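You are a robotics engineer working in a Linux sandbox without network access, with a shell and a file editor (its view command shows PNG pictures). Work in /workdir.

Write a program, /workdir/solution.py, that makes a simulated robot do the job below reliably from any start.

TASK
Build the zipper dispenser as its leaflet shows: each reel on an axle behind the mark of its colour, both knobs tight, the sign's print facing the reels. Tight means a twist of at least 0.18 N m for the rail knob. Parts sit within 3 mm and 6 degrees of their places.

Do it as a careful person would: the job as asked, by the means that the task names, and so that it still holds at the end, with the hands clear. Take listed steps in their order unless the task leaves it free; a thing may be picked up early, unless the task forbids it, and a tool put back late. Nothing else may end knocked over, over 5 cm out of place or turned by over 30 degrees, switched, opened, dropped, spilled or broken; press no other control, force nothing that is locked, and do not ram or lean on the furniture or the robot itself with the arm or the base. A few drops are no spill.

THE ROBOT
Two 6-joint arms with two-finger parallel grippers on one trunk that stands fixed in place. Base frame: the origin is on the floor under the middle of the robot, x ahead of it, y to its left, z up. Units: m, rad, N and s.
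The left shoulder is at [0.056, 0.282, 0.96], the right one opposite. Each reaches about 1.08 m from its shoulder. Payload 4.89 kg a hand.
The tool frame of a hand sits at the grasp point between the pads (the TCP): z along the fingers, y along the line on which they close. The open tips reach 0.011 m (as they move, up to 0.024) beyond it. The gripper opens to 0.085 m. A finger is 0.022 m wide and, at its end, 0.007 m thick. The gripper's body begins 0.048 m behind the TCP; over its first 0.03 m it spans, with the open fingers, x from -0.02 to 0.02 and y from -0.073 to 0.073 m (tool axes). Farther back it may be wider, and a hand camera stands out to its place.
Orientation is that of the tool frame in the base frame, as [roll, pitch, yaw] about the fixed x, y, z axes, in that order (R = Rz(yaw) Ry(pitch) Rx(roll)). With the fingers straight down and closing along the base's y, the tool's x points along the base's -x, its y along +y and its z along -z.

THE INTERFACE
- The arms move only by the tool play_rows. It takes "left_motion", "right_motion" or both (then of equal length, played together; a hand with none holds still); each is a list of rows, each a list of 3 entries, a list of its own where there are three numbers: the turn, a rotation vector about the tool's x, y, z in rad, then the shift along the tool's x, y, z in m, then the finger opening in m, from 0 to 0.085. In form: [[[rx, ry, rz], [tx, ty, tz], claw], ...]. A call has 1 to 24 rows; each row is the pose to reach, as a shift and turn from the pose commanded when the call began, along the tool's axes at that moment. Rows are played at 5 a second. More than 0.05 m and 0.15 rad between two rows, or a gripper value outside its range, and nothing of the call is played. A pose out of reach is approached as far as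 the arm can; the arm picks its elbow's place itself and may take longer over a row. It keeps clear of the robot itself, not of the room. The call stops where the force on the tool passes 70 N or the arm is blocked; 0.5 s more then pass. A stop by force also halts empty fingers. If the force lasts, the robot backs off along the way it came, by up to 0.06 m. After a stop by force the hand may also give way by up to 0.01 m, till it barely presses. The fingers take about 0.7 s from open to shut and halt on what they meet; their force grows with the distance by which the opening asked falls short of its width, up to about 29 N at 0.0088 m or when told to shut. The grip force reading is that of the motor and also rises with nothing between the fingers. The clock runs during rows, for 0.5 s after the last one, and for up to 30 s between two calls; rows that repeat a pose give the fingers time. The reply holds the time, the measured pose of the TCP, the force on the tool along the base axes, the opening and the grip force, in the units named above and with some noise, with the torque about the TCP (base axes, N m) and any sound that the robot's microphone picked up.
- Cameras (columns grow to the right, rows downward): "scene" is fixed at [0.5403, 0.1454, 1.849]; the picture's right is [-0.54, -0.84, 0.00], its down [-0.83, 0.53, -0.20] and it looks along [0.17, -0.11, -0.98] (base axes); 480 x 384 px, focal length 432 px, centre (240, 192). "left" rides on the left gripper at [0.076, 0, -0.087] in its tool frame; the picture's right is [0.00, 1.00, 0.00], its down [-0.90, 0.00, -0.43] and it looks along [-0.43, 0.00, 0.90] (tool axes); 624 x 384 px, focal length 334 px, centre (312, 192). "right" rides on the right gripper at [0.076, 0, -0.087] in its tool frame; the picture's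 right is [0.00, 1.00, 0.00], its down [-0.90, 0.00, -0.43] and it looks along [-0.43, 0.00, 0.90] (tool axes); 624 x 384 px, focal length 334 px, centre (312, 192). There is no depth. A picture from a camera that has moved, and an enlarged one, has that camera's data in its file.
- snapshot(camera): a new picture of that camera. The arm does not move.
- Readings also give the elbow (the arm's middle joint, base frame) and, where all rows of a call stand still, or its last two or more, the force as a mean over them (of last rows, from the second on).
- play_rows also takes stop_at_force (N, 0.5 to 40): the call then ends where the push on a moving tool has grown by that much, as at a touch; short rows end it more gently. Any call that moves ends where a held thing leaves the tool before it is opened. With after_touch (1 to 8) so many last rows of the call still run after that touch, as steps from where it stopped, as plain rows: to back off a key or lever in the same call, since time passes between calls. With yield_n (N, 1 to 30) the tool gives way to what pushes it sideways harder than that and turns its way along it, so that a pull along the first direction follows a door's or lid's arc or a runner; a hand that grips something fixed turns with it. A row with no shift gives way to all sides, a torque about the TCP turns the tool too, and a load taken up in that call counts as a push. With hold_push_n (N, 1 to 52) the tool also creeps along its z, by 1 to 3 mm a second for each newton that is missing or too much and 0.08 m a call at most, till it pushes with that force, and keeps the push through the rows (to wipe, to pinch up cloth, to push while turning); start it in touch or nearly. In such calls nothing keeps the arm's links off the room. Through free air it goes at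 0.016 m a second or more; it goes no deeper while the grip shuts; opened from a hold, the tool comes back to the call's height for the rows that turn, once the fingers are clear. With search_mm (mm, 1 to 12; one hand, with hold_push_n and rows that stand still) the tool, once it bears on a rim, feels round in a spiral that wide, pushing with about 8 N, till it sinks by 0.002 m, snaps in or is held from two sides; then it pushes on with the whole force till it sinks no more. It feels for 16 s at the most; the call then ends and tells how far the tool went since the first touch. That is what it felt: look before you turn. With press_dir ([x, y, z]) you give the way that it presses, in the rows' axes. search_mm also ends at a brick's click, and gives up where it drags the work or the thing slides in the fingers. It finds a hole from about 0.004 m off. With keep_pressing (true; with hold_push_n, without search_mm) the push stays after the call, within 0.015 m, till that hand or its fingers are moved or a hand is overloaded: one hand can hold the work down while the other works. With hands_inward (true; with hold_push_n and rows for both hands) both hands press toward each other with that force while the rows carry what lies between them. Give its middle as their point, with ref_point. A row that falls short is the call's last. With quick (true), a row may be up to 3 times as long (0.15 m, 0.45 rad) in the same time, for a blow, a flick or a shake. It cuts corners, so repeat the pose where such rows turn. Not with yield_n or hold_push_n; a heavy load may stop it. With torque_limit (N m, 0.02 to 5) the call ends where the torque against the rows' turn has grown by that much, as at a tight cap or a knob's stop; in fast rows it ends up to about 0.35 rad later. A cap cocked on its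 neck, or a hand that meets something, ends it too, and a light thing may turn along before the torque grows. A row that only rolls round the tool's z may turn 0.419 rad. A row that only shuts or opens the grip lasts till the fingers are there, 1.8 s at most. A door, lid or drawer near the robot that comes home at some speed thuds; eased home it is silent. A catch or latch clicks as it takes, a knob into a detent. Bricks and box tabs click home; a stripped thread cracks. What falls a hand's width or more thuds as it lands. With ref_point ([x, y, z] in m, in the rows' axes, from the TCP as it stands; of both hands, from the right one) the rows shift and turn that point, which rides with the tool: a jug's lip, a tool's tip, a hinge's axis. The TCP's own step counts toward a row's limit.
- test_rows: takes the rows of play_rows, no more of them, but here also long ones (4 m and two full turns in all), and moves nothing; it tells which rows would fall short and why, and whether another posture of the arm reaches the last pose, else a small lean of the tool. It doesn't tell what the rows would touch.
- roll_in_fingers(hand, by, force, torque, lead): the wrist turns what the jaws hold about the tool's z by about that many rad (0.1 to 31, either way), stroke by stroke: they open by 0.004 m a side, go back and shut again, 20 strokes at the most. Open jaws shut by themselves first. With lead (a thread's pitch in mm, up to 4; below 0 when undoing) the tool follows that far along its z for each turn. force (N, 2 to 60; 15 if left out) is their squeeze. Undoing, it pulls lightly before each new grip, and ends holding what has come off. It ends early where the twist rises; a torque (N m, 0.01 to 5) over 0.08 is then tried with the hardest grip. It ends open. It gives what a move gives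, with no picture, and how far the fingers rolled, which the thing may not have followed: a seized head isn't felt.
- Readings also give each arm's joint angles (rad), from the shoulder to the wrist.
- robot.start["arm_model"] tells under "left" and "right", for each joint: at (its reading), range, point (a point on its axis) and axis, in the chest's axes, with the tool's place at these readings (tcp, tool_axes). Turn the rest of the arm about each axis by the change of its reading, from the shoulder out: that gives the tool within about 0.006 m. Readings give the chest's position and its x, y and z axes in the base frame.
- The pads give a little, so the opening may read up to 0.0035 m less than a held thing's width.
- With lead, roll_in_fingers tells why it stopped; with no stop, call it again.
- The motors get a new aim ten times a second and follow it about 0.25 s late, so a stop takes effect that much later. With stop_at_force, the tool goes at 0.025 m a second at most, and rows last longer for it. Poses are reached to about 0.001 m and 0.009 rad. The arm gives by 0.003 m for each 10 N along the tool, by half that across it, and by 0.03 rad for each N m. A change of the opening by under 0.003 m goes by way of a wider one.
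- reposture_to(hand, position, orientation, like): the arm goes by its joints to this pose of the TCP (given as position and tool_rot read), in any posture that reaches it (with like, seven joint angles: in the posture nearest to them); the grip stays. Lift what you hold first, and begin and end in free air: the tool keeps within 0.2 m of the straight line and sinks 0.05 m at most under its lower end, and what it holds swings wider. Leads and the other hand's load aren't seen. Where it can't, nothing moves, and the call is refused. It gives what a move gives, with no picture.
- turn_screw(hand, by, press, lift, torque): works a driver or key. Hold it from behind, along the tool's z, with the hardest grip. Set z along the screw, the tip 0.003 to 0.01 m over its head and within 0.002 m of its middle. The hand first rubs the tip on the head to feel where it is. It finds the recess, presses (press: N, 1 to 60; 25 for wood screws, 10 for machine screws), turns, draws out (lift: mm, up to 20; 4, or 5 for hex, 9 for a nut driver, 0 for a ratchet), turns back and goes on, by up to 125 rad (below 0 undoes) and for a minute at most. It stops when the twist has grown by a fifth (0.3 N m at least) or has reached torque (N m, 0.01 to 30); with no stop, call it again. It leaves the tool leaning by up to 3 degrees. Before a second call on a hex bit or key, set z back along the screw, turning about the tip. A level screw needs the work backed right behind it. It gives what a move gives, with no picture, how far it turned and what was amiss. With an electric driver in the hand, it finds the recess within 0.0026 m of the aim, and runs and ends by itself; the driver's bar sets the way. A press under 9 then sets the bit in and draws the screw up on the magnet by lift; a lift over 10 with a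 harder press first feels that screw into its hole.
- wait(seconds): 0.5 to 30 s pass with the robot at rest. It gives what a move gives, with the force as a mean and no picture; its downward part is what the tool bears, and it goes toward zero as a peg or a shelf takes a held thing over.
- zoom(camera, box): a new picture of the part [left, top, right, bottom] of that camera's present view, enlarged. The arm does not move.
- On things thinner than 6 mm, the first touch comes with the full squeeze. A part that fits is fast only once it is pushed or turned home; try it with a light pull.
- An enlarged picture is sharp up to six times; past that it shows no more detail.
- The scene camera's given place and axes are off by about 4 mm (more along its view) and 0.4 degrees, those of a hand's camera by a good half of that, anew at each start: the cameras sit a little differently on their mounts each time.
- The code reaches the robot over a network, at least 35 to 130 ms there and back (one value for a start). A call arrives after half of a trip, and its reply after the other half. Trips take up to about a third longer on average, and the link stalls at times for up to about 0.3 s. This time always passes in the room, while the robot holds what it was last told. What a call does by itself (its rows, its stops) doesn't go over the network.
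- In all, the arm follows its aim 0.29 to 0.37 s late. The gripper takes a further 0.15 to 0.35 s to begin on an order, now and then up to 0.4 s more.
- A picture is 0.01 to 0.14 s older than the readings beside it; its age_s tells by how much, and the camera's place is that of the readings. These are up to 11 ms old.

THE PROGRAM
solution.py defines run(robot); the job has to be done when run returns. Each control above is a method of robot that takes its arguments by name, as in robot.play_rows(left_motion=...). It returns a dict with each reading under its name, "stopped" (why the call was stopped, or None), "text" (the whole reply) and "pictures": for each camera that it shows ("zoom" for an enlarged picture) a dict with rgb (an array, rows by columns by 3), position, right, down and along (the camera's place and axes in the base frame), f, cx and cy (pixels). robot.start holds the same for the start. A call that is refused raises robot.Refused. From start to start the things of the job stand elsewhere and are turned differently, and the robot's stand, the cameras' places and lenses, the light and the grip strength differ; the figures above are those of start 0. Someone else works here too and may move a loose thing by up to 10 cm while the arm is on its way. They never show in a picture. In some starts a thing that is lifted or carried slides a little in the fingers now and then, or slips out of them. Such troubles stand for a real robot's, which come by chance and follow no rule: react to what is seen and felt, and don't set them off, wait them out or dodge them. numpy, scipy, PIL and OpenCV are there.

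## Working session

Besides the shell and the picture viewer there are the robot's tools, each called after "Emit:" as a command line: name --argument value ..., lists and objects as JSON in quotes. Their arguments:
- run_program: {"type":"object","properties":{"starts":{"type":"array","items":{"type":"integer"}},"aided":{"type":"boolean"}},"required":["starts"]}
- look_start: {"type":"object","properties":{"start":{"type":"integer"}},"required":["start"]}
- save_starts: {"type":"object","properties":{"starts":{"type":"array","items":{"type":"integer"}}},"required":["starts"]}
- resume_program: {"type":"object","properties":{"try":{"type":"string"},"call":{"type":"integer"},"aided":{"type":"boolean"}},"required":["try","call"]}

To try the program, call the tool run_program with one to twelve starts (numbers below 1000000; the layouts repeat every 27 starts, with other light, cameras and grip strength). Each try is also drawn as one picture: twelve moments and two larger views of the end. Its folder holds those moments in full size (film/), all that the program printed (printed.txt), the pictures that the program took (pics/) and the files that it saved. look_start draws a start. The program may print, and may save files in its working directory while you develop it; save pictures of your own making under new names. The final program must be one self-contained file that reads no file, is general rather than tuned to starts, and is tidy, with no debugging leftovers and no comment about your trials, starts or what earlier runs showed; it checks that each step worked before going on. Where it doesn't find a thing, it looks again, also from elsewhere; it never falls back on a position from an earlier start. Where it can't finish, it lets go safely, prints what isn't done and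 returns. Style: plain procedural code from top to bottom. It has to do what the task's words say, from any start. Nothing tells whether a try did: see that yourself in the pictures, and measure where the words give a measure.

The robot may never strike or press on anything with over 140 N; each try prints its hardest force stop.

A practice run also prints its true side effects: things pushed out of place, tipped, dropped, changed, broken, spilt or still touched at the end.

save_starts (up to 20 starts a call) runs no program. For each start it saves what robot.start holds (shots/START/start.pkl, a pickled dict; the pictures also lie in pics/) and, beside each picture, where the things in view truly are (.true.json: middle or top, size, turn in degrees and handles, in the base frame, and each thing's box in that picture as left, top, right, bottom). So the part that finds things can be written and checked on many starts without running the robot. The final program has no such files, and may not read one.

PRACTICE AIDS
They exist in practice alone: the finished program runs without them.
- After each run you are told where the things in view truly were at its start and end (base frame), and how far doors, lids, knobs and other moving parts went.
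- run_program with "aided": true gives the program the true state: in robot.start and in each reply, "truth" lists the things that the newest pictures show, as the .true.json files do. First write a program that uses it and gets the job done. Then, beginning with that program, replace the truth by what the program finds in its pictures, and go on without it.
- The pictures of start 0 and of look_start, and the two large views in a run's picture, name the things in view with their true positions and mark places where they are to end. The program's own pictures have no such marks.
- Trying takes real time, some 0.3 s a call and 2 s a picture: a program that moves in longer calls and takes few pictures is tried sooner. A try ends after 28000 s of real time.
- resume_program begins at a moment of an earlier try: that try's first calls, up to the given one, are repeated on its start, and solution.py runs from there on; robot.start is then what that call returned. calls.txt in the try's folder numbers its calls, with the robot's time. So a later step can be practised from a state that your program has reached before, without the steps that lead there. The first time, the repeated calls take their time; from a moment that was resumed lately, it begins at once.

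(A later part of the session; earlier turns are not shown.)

```bash
cd /workdir && cat src/p5_grasp.py
```

```text
# ---------------------------------------------------------- planning grasps

APPROACH = 0.06
ROOM = 0.013
MOST_LEAN = 1.15
ALL_ROUND = range(0, 360, 15)
HEADINGS = [spot(turn(a * EZ), EX) for a in np.radians(ALL_ROUND)]
# Ways to grip: closing axis, width, points between the pads, how far the tips
# pass these (all in mm), and the turns of the fingers about the closing axis.
GRIPS = {
    "upright": [(EY, 24, [(0, 0, z) for z in (56, 46, 34, 16)], (3, 8, 14), range(0, 360, 10)),
                (EX, 50, [(0, 0, z) for z in (56, 46, 34, 16)], (0, 4, 8, 14), range(0, 360, 10))],
    "rail": [(EX, 16, [(0, y, 10) for y in (0, 8, -8, 16, -16, 28, -28)], (0, 3, 6), range(-40, 41, 5))],
    "knob": [(EX, 25, [(0, 0, 10)], (0, 3, 6), ALL_ROUND), (EZ, 20, [(0, 0, 10)], (3,), (0,))],
    "axle": [(EX, 12, [(0, 0, 29)], (6,), (90, 80, 70, 60)), (EX, 12, [(0, 0, 29)], (3,), (90,)),
             (EX, 12, [(0, 0, 32)], (11,), (45,)), (EX, 12, [(0, 0, 0)], (-5.5,), (47,)),
             (EX, 12, [(0, 0, 20), (0, 0, 10)], (0, 6), (30, 20, 10, 0)),
             (EZ, 49, [(0, y, 0) for y in (0, 7, -7)], (4,), (0,))],
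    "reel": [(EZ, 26, [(0, 0, 0)], (-23, -27), (0,)), (EX, 84, [(0, 0, 10)], (14,), (50,))],
    "sign": [(EX, 5, [(0, y, 135) for y in range(-60, 61, 20)], (10, 18), range(-90, 91, 10))],
}
CROWDING = [np.inf, 1.5, 0.7, 0.3, 0.1, 0.03, 0]


def is_snug(width):
    """Whether the open fingers only just pass a thing of this width."""
    return width + ROOM > WIDEST


@functools.lru_cache(None)
def grasps_for(kind):
    """Tool poses in a part's frame, the widths they grip, and how poor their hold is."""
    solids, middle, found = MODELS[kind]["solids"], middle_of({"kind": kind, "pose": np.eye(4)}), []
    for closing, width, points, depths, turns in GRIPS[kind]:
        reach = tip_reach(width * MM)
        pads = np.array([[(x, s * (width / 2 - 2), z) for x in np.linspace(-10, 10, 9) for z in np.arange(-37, 0, 2)]
                         for s in (1, -1)]) * MM + reach * EZ
        palm = skin(hand_solids(width * MM), 0.007)
        palm = palm[(palm[:, 2] < reach - 0.04) & (palm[:, 2] > -0.13)]
        for point, depth, degrees, side in itertools.product(points, depths, turns, (1, -1)):
            z = spot(turn(np.radians(degrees) * closing), -EX if closing[2] else -EZ)
            G = frame(z, np.cross(side * closing, z), np.array(point) * MM + (depth * MM - reach) * z)
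            touching = place(G, pads)[gap_to(solids, place(G, pads)) < 0]
            if len(touching) > 3 and gap_to(solids, place(G, palm)).min() > 4 * MM:
                lever = np.linalg.norm((touching.mean(0) - middle) * (10, 30 if kind == "rail" else 10, 2))
                behind_fingers = max(-spot(inv(G), middle)[0], 0)
                found.append((G, width * MM, len(touching), lever + 10 * behind_fingers + 5 * is_snug(width * MM)))
    poses, widths, touch, costs = map(np.array, zip(*found))
    return poses, widths, 0.4 * np.log(touch.max() / touch) + costs


def same_poses(kind, T):
    spins = [turn(a * EZ) for a in np.radians(ALL_ROUND)] if MODELS[kind]["round"] else [np.eye(4)]
    return np.array([T @ same @ spin for same in MODELS[kind]["same"] for spin in spins])


@functools.lru_cache(None)
def skews_for(kind):
    """Small turns of the hand off square, for tight spots, and their costs for each grasp."""
    angles = np.radians(list(itertools.product((0, 7, -7, 14, -14), (0,), (0, 8, -8, 16, -16))))
    skews = np.array([nudged(np.eye(4), np.r_[0, 0, 0, a], 0.015 * EZ) for a in angles])
    costs = []
    for G, width, _ in zip(*grasps_for(kind)):
        fingers = hand_points(round((width + ROOM) / MM))
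        gaps = gap_to(MODELS[kind]["solids"], place(G @ skews, fingers[fingers[:, 2] > -0.05]))
        costs.append(np.where(gaps.min(1) > 2.5 * MM, np.linalg.norm(angles * (7, 0, 5), axis=1), np.inf))
    return skews, np.transpose(costs)


def tool_costs(hand, tools, widths, ways, field, wanted=True, most_lean=MOST_LEAN):
    """The cost of gripping or letting go at tool poses; infinite where there is no room.

    ways holds the straight ways by which the part comes or goes.
    """
    q, reached = arm_joints(hand, tools)
    q[..., 2] = np.minimum(q[..., 2], arm_joints(hand, shift(0.035 * EZ) @ tools)[0][..., 2] + 0.04)
    lean = np.arccos(np.clip(-tools[..., 2, 2], -1, 1))
    reached &= (lean < most_lean) & wanted & (q[..., 2] > 0.3) & (np.abs(q[..., 5]) < JOINT_RANGE[5, 1] - 0.15)
    gaps, back = np.where(reached, GAPS[-1], -1.0), -APPROACH * tools[..., :3, 2]
    for by, extra in ((0 * back, ROOM), (0 * back, 0), (ways, 0), (back, ROOM), (back / 2, ROOM), (ways / 2, 0)):
        for width in np.unique(widths):
            live = (gaps >= 0) & (widths == width)
            poses = tools[live]
            poses[:, :3, 3] += np.broadcast_to(by, back.shape)[live]
            gaps[live] = np.minimum(gaps[live], clearance(
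                hand, poses, min(width + extra, WIDEST), field, [PARKED[other(hand)]]))
    crowding = np.take(CROWDING, np.searchsorted(GAPS, gaps, "right"))
    tried = sum((distance(tools, T) < 0.02) & (angle(tools, T) < 0.35) for T in STATE["tried grasps"])
    return 0.7 * lean ** 2 + 0.03 * np.abs(q[..., 5]) + strain(q) + crowding + tried


def end_costs(kind, poses, ways, field, wanted=True, most_lean=MOST_LEAN, askew=False):
    """For each hand and grasp: the least cost over these poses of a part, and the pose that has it."""
    grasps, widths, _ = grasps_for(kind)
    skews, extra = skews_for(kind) if askew else (np.eye(4)[None], 0.0)
    tools = poses[:, None, None] @ grasps @ skews[:, None]
    results = []
    for hand in HANDS:
        costs = extra + tool_costs(hand, tools, widths, np.reshape(ways, (-1, 1, 1, 3)), field,
                                   wanted & np.isfinite(extra), most_lean)
        costs, each = costs.reshape(-1, len(grasps)), np.arange(len(grasps))
        results.append((costs.min(0), tools.reshape(-1, len(grasps), 4, 4)[costs.argmin(0), each] @ inv(grasps)))
    return tuple(map(np.array, zip(*results)))


def way_out(part):
    """The straight way by which a part is lifted from where it lies."""
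    up = part["pose"][:3, 2] if part["kind"] == "sign" and part["pose"][2, 2] > 0.95 else EZ
    return up * {"reel": 0.035 + 0.02 * abs(part["pose"][2, 2]), "sign": 0.03}.get(part["kind"], 0.025)


def pick_costs(part, field, **options):
    return end_costs(part["kind"], same_poses(part["kind"], part["pose"]), way_out(part), field, **options)


def best_plan(kind, picking, placing):
    """The hand and grasp that serve best at both ends of a move."""
    grasps, widths, own = grasps_for(kind)
    costs = picking[0] + placing[0] + own
    at = np.unravel_index(costs.argmin(), costs.shape)
    return {"cost": costs[at], "hand": HANDS[at[0]], "grip": inv(grasps[at[1]]), "width": widths[at[1]],
            "from": picking[1][at], "to": placing[1][at]}


def free_spots(field):
    """Level places on the bench, the tray or the front of the base, the roomy and near ones first."""
    chart = STATE["map"]
    ground, points = np.maximum(chart["heights"], field[0]), cell_points(cv2.blur(chart["heights"], (9, 9)))
    aside = place(inv(on_base((-47, 0, 0))), points)[..., :2]
    rough = (cv2.dilate(ground, disc(0.006)) - cv2.erode(ground, disc(0.006)) > 4 * MM)
    rough |= (ground > chart["tray"] + 3 * MM) & np.any(np.abs(aside) > (0.034, 0.145), -1)
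    room = ndimage.distance_transform_edt(~rough & ndimage.binary_closing(chart["known"], disc(0.006))) * CELL
    worth = np.where(room > 0.022, np.minimum(room, 0.06) - 0.09 * np.linalg.norm(aside, axis=-1), -np.inf)
    spots = []
    while len(spots) < 9 and np.isfinite(worth.max()):
        spots.append(points[np.unravel_index(worth.argmax(), worth.shape)])
        worth[np.linalg.norm(points - spots[-1], axis=-1) < 0.13] = -np.inf
    return spots


def resting_poses(kind, field):
    """Poses in which a part can be left on a free spot, each with a cost."""
    standing, flat, on_side = np.eye(4), turn(np.pi / 2 * EX), turn(np.pi / 2 * EY)
    rests = {"upright": (standing, flat, on_side), "knob": (standing, flat), "axle": (flat, standing),
             "reel": (flat,), "rail": (), "sign": ()}[kind]
    outside, found = skin(MODELS[kind]["solids"], 0.004), []
    for at, (rank, rest) in itertools.product(free_spots(field), enumerate(rests)):
        points = place(rest, outside)
        rest = shift(-np.r_[points[:, :2].mean(0), points[:, 2].min()]) @ rest
        for yaw in np.radians(range(0, 1 if MODELS[kind]["round"] and rest[2, 2] > 0.9 else 360 if rank else 180, 30)):
            T = shift(at) @ turn(yaw * EZ) @ rest
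            if field[2][cells_of(place(T, outside))].max() < at[2] + 8 * MM:
                found.append((T, 0.3 * rank))
    return found


def likely_grasps(kind, rest, ends, count):
    """Of the grasps that keep off the ground at a resting pose, the count best for each end and turn of the fingers."""
    grasps, widths, own = grasps_for(kind)
    tips = [np.c_[np.full(len(widths), x), side * (widths / 2 + ROOM), tip_reach(widths)]
            for x in (0.011, -0.011) for side in (1, -1)]
    tools = (same_poses(kind, rest) if MODELS[kind]["round"] else rest[None])[:, None] @ grasps
    room = place(tools, np.stack(tips, 1))[..., 2].min(-1) - skin(moved(rest, MODELS[kind]["solids"]), 0.004)[:, 2].min()
    clear = np.any((room > 1.2 * MM) & (tools[..., 2, 2] < 0), 0)
    alike, likely = grasps[:, :3, :3].reshape(-1, 9) @ grasps[:, :3, :3].reshape(-1, 9).T > 2.9999, False
    for end in ends:
        costs = np.where(clear, end + own, np.inf)
        likely |= np.isfinite(costs) & ((alike & (costs < costs[:, None])).sum(1) < count)
    return likely


def plan_by_way_of_rest(kind, picking, placing, field, breadth):
    """The first move of the cheapest chain that takes a part to its goal by way of up to three free spots."""
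    rests, likely, onward = [], {}, placing[0]
    for T, cost in resting_poses(kind, field):
        if cost not in likely:
            likely[cost] = likely_grasps(kind, T, (picking[0].min(0), placing[0].min(0), 0), breadth)
        rests.append((*pick_costs({"kind": kind, "pose": T}, field, wanted=likely[cost]), cost + 1.5))
    for _ in range(3):
        ends = [(costs + (costs + onward + grasps_for(kind)[2]).min() + cost, poses) for costs, poses, cost in rests]
        onward = np.min([onward] + [costs for costs, _ in ends], 0)
    plans = [dict(best_plan(kind, picking, end), rest=True) for end in ends]
    return min(plans, key=lambda plan: plan["cost"], default={"cost": np.inf})


def plan_move(part, goals, ways, most_lean):
    """How a part is best gripped, and whether it goes to a goal at once or is first set down.

    The search widens while its best plan is poor.
    """
    kind, field, plans = part["kind"], obstacles([part]), []
    placing = end_costs(kind, goals, ways, field, most_lean=most_lean)
    if np.isinf(placing[0].min()):
        raise Trouble(f"there is no room at the {kind}'s place")
    for poor, askew, breadth in ((0, False, 2), (4.5, True, 2), (9, True, 16)):
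        if all(plan["cost"] > poor for plan in plans):
            picking = pick_costs(part, field, most_lean=max(most_lean, MOST_LEAN), askew=askew and not MODELS[kind]["round"])
            plans.append(best_plan(kind, picking, placing))
            if plans[-1]["cost"] > 3.5 and np.isfinite(picking[0]).any():
                plans.append(plan_by_way_of_rest(kind, picking, placing, field, breadth))
    return min(plans, key=lambda plan: plan["cost"])


# ---------------------------------------------------------- handling parts

def let_go(hand):
    """Opens the fingers and backs the hand off along them."""
    part = STATE["held"].pop(hand, None)
    set_claw(hand, (part["width"] if part else float(reading(hand, "grip_width"))) + ROOM)
    if part and is_snug(part["width"]):
        go_straight(hand, shift(0.025 * EZ) @ STATE["aim"][hand], 0.005)
    backs = [tool(hand) @ shift(-back * APPROACH * EZ) for back in (1, 0.7, 0.4, 0.1)]
    go_straight(hand, next((T for T in backs if arm_joints(hand, T)[1]), backs[-1]), 0.012)


def excess_width(hand):
    return float(reading(hand, "grip_width")) - STATE["held"][hand]["width"]


def play_in_fingers(hand):
    """How far a held part may have shifted and turned; more where it sits askew between the pads."""
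    askew = np.clip(excess_width(hand) / 0.004 - 0.25, 0, 1)
    return np.array([0.004, 0.0005, 0.004, 0.01, 0.1, 0.01]) + askew * np.array([0, 0.002, 0, 0.08, 0, 0.08])


def check_hold(hand):
    if not -4.2 * MM < excess_width(hand) < 9 * MM:
        raise Trouble(f"the {STATE['held'][hand]['kind']} isn't in the fingers")


def own_view(hand):
    """A view of the held part by the hand that holds it."""
    part = STATE["held"][hand]
    point = spot(tool(hand), 0.035 * EZ) if part["kind"] in ("rail", "sign") else middle_of(part)
    return picture(hand, point, {"knob": 0.14, "axle": 0.18, "rail": 0.3, "sign": 0.3}.get(part["kind"], 0.2))


def find_in_fingers(hand, views, others, at, good):
    """The held part as these views show it, its hand being at that pose, and whether it has slipped.

    A slip has to explain the views clearly better than the grip as it was.
    """
    part, slack = STATE["held"][hand], play_in_fingers(hand)
    part = dict(part, pose=at @ part["grip"])
    still = fit(part, views, 2.5 * MM, others, slack * (0.25, 0.8, 0.25, 0.5, 0.15, 0.5), at)
    best = still if still["support"] >= good else refit(part, views, others, slack, at, good)
    # A knob looks much the same however it is turned.
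    if best["support"] < min(good, 0.7) and part["kind"] != "knob":
        grip = part["grip"] if excess_width(hand) > 2 * MM else part["square grip"]
        poses = [at @ nudged(grip, np.r_[0, 0, 0, a * EY], 0.01 * EZ) for a in np.radians(np.arange(-96, 97, 4))]
        shifts = np.array([(x, 0, z) for x in range(-26, 27, 2) for z in range(-26, 31, 2)]) * MM @ at[:3, :3].T
        pads = place(at, np.array([(x, 0, z) for x in (-10, 0, 10) for z in range(-12, 25, 4)]) * MM)
        for T in scan(best, views, others, poses, shifts)[:12]:
            tried = fit(dict(part, pose=T), views, 3 * MM, others, slack, at)
            if tried["support"] > best["support"] + 0.08 and gap_to(solids_of(tried), pads).min() < 5 * MM:
                best = tried
    slipped = best["support"] > max(still["support"] + 0.08, 0.42)
    return best if slipped else still, slipped


def check_grip(hand):
    """Makes sure that the part is still held; where it may have slipped far, the other camera looks too."""
    check_hold(hand)
    part, views = STATE["held"][hand], [dict(own_view(hand), slack=0.2 * MM)]
    seen, slipped = find_in_fingers(hand, views, all_solids([part]), tool(hand), 0.6)
    slipped &= np.linalg.norm(middle_of(seen) - middle_of(part)) > 3 * MM or angle(seen["pose"], part["pose"]) > 0.05
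    if slipped or (seen["shown"] > 30 and seen["support"] < 0.42):
        points = skin(solids_of(part), 0.02)
        for _ in range(2):
            view = look(other(hand), points, 0.1 + 1.5 * np.ptp(points, axis=0).max(), (), views, 0.9, [tool(hand)])
            views += [dict(view, slack=1.2 * MM)] if view else []
        seen, slipped = find_in_fingers(hand, views, all_solids([part]), tool(hand), 0.7)
        park(other(hand))
    if seen["shown"] > 30 and seen["support"] < 0.38:
        raise Trouble(f"it doesn't show how the {part['kind']} sits in the fingers", part)
    if slipped:
        part["pose"], part["grip"] = seen["pose"], inv(tool(hand)) @ seen["pose"]


def take_hold(part, plan):
    """Closes a hand on a part, after a last look at where that lies."""
    hand, grasp = plan["hand"], plan["from"] @ inv(plan["grip"])
    STATE["tried grasps"].append(grasp)
    park(other(hand))
    set_claw(hand, plan["width"] + ROOM)
    if not travel(hand, grasp @ shift(-APPROACH * EZ)):
        raise Trouble(f"there is no way to the {part['kind']}", part)
    view = picture(hand, spot(grasp, 0.015 * EZ), 0.4 if part["kind"] in ("rail", "sign") else 0.16)
    seen = refit(part, [dict(view, slack=0.1 * MM)], all_solids([part]), (0.001,) * 3 + (0.01,) * 3)
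    if seen["shown"] > 30 and seen["support"] < 0.35:
        raise Trouble(f"the {part['kind']} has been moved", part)
    change = seen["pose"] @ inv(part["pose"]) if seen["shown"] > 30 else np.eye(4)
    lying = min(same_poses(part["kind"], part["pose"]), key=lambda T: angle(T, plan["from"]))
    grasp, lying = change @ grasp, change @ lying
    settle(hand, grasp @ shift(-APPROACH * EZ))
    go_straight(hand, grasp, 0.005, stop_at_force=5)
    if distance(tool(hand), grasp) > 4 * MM:
        go_straight(hand, grasp @ shift(-APPROACH * EZ))
        raise Trouble(f"the fingers met something at the {part['kind']}", part)
    excess = set_claw(hand, 0) - plan["width"]
    # Fingers that come askew either turn the part square or hold it as it lies.
    part.update(pose=lying if excess > 2 * MM else change @ plan["from"], home=lying, grasp=grasp, width=plan["width"])
    part["grip"], part["square grip"] = inv(tool(hand)) @ part["pose"], plan["grip"]
    STATE["held"][hand] = part
    if not -4.2 * MM < excess < 9 * MM:
        let_go(hand)
        raise Trouble(f"the fingers missed the {part['kind']}", part)


def pick_up(part, plan):
    hand, way = plan["hand"], way_out(part)
    take_hold(part, plan)
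    if go_straight(hand, shift(way) @ STATE["aim"][hand], 0.005, stop_at_force=20):
        slide(hand, part["home"], 0.004, stop_at_force=4)
        let_go(hand)
        raise Trouble(f"the {part['kind']} didn't come up", part)
    check_grip(hand)


def tool_for(hand, T):
    """The pose of the hand that puts its part at T."""
    return T @ inv(STATE["held"][hand]["grip"])


def slide(hand, T, stride, **options):
    """Shifts the held part to the place of T without turning the hand."""
    lever = (STATE["held"][hand]["pose"] - tool(hand))[:3, 3]
    return go_straight(hand, pose(STATE["aim"][hand][:3, :3], T[:3, 3] - lever), stride, **options)


def is_near(hand, T):
    """Whether a small move of the hand puts its part at T."""
    return distance(tool(hand), tool_for(hand, T)) < 8 * MM and angle(tool(hand), tool_for(hand, T)) < 0.11


def carry(hand, goal, way):
    """Brings the held part to where its straight way to the goal begins; tells what stopped it there, if anything."""
    part = STATE["held"][hand]
    for _ in range(4):
        extras = np.array([0.015, 0.008, 0.002])
        halts = np.array([shift(way + extra * unit(way)) @ goal for extra in extras])
        gaps = np.minimum(gauge(hand, obstacles([part]))(tool_for(hand, halts)), 2 * MM)
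        order = np.lexsort((np.where(gaps < 0, extras, -extras), -gaps))
        halt = next((T for T in halts[order] if travel(hand, tool_for(hand, T))), None)
        if halt is None:
            raise Trouble(f"there is no way for the {part['kind']}", part)
        check_grip(hand)
        if is_near(hand, halt):
            settle(hand, tool_for(hand, halt))
            return slide(hand, shift(way) @ goal, 0.004, stop_at_force=4)
    raise Trouble(f"the {part['kind']} keeps slipping in the fingers", part)


def take_aim(hand, anchor, seat, sights):
    """Where the hand's own readings have the held part's seat on an anchor, as both cameras see these two.

    sights are sets of points that the other hand is to look at.
    """
    part = STATE["held"][hand]
    others, views, end = all_solids([part, anchor]), [own_view(hand)], tool_for(hand, anchor["pose"] @ seat)
    for points in sights:
        view = look(other(hand), points, 0.17, (), views, 0.9, [tool(hand), end, end @ shift(-APPROACH * EZ)])
        views += [view] if view else []
    views = against(anchor, views, others + solids_of(part))
    if max(view["support"] for view in views) < 0.45:
        raise Trouble(f"the {anchor['kind']} isn't where it was")
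    at = views[0]["correction"] @ tool(hand)
    seen, slipped = find_in_fingers(hand, views, others + solids_of(anchor), at, 0.8)
    if seen["support"] > 0.42 and (slipped or len(views) > 1):
        part["grip"] = inv(at) @ seen["pose"]
    return inv(views[0]["correction"]) @ anchor["pose"] @ seat


def push(hand, goal, way, force, stride=1.5 * MM, beyond=3 * MM):
    """Moves the held part toward its goal till it meets a force; gives the distance left."""
    slide(hand, shift(-beyond * unit(way)) @ goal, stride, stop_at_force=force)
    check_hold(hand)
    return (STATE["held"][hand]["pose"] - goal)[:3, 3] @ unit(way)


def wiggle(hand, way):
    """Rubs the held part round under a light push, so that it drops into the hole on whose rim it stands."""
    t = np.linspace(0, 1, 22)
    radius = np.interp(t, (0, 0.3, 0.85, 1), (0, 2, 3.5, 0))
    steps = np.c_[radius * np.cos(16 * t), radius * np.sin(16 * t), np.full(len(t), -2.5)] * MM
    play(hand, [shift(step) @ STATE["aim"][hand] for step in place(frame(way, EX), steps)], stop_at_force=12)


def set_down(hand, goal, way=0.008 * EZ):
    """Lowers the held part till it rests, and lets go."""
    if not carry(hand, goal, way) and push(hand, goal, way, 2.5, 1 * MM, 0.02) > 0.012:
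        wiggle(hand, way)
        push(hand, goal, way, 2.5, 1 * MM, 0.02)
    let_go(hand)


def put_aside(hand, worth_of_home=1):
    """Leaves the held part on a free spot or where it came from."""
    part = STATE["held"][hand]
    kind, home, field = part["kind"], part["home"], obstacles([part])
    homes = [home] + [frame(EZ, home[:3, 0], home[:3, 3])] * (kind == "sign" and home[2, 2] > 0.95)
    choices = resting_poses(kind, field) + [(T, 1 if kind == "upright" else -worth_of_home) for T in homes]
    choices = [(same, cost) for T, cost in choices for same in same_poses(kind, T)]
    goals, costs = map(np.array, zip(*choices, (part["grasp"] @ part["grip"], 20)))
    way = way_out(dict(part, pose=home))
    costs = costs + tool_costs(hand, tool_for(hand, goals), part["width"], way, field, most_lean=1.6)
    if np.isinf(costs.min()):
        raise Trouble(f"there is no place for the {kind}")
    set_down(hand, goals[costs.argmin()], way)


def clear_hands():
    """Sets down what a hand still holds, and parks both arms."""
    for hand in list(STATE["held"]):
        try:
            check_hold(hand)
            put_aside(hand)
        except Trouble:
            if reading(hand, "grip_width") > 1.5 * MM:
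                drop = spot(tool(hand), 0.025 * EZ)[2] - STATE["map"]["bench"]
                go_straight(hand, shift(-drop * EZ) @ STATE["aim"][hand], 0.004, stop_at_force=3)
            let_go(hand)
    for hand in sorted(HANDS, key=lambda hand: -tool(hand)[2, 3]):
        park(hand)


def come_before(poses, opening, part, onward=0 * EZ):
    """Brings a hand in front of the best of these poses at a part, with room to go onward; gives that hand or None."""
    field = obstacles([part])
    costs = np.array([tool_costs(hand, poses, max(opening - ROOM, 0), onward, field) for hand in HANDS])
    order = np.argsort(costs, None, "stable")[:min(np.isfinite(costs).sum(), 4)]
    for side, n in zip(*np.unravel_index(order, costs.shape)):
        hand = HANDS[side]
        park(other(hand))
        set_claw(hand, opening)
        if travel(hand, poses[n] @ shift(-APPROACH * EZ)):
            settle(hand, poses[n] @ shift(-APPROACH * EZ))
            return hand
    return None


def drag_clear(part):
    """Presses on a part that leaves the fingers no room, and draws it toward the open."""
    field, points = obstacles([part]), skin(solids_of(part), 0.005)

    def worth(step):
        swept = points + np.outer((0.3, 0.6, 1), step)[:, None] + 4 * MM * EZ
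        gripping = pick_costs(dict(part, pose=shift(step) @ part["pose"]), field)[0].min()
        return 200 * np.mean(swept[..., 2] < field[0][cells_of(swept)]) + min(gripping, 20)

    top = points[points[:, 2] > points[:, 2].max() - 2 * MM].mean(0)
    for step in sorted((0.032 * heading for heading in HEADINGS), key=worth)[:8]:
        ways = [unit(lean * unit(step) + EZ) for lean in (0, 0.2, 0.4)]
        presses = [frame(-way, x, top + tip_reach(0) * way) @ shift(aside * MM * EX)
                   for aside in (0, 2, -2, 4, -4, 6, -6, 8, -8) for way in ways for x in HEADINGS]
        hand = come_before(np.array(presses), 0, part, step)
        if hand:
            break
    else:
        raise Trouble(f"there is no way to the {part['kind']}")
    over = STATE["aim"][hand]
    if go_straight(hand, over @ shift((APPROACH + 4 * MM) * EZ), 0.004, stop_at_force=3):
        go_straight(hand, shift(step) @ STATE["aim"][hand], 0.003, hold_push_n=5)
        STATE["aim"][hand] = tool(hand)
        part["pose"] = shift(step) @ part["pose"]
    go_straight(hand, STATE["aim"][hand] @ shift(-APPROACH * EZ))


def candidates(kind, goals, ways):
    """The loose parts of a kind, each seen from close by: any on the base, then the easiest, then the doubtful."""
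    def effort(part):
        field = obstacles([part])
        plan = best_plan(kind, pick_costs(part, field), end_costs(kind, goals, ways, field))
        return not lies_on_base(part), part["support"] < CERTAIN, plan["cost"]

    loose = loose_parts(kind)
    loose += confirmed_doubts(kind, lambda part: lies_on_base(part) and part["support"] > 0.35)
    for part in sorted(loose, key=effort) if len(loose) > 1 else loose:
        if inspect(part):
            yield part
        elif part["support"] > CERTAIN:
            raise Trouble(f"the {kind} isn't where it was")
    yield from confirmed_doubts(kind)


def fetch(parts, anchor, goals, ways, most_lean=MOST_LEAN):
    """Picks up one of these parts so that it can go to one of the goals; gives the hand and its seat on the anchor."""
    hemmed_in = []
    for part in parts:
        for _ in range(5):
            plan = plan_move(part, goals, ways, most_lean)
            if np.isinf(plan["cost"]):
                hemmed_in += [part] * (part["kind"] not in ("reel", "sign"))
                break
            pick_up(part, plan)
            if not plan.get("rest"):
                return plan["hand"], inv(anchor["pose"]) @ plan["to"]
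            set_down(plan["hand"], plan["to"])
            if not inspect(part):
                raise Trouble(f"the {part['kind']} didn't stay where it was laid")
        if hemmed_in and lies_on_base(hemmed_in[0]):
            break
    if hemmed_in:
        drag_clear(hemmed_in[0])
        raise Trouble(f"the {hemmed_in[0]['kind']} had to be drawn clear", hemmed_in[0])
    raise Trouble("no such part is to be seen where it can be gripped")
```

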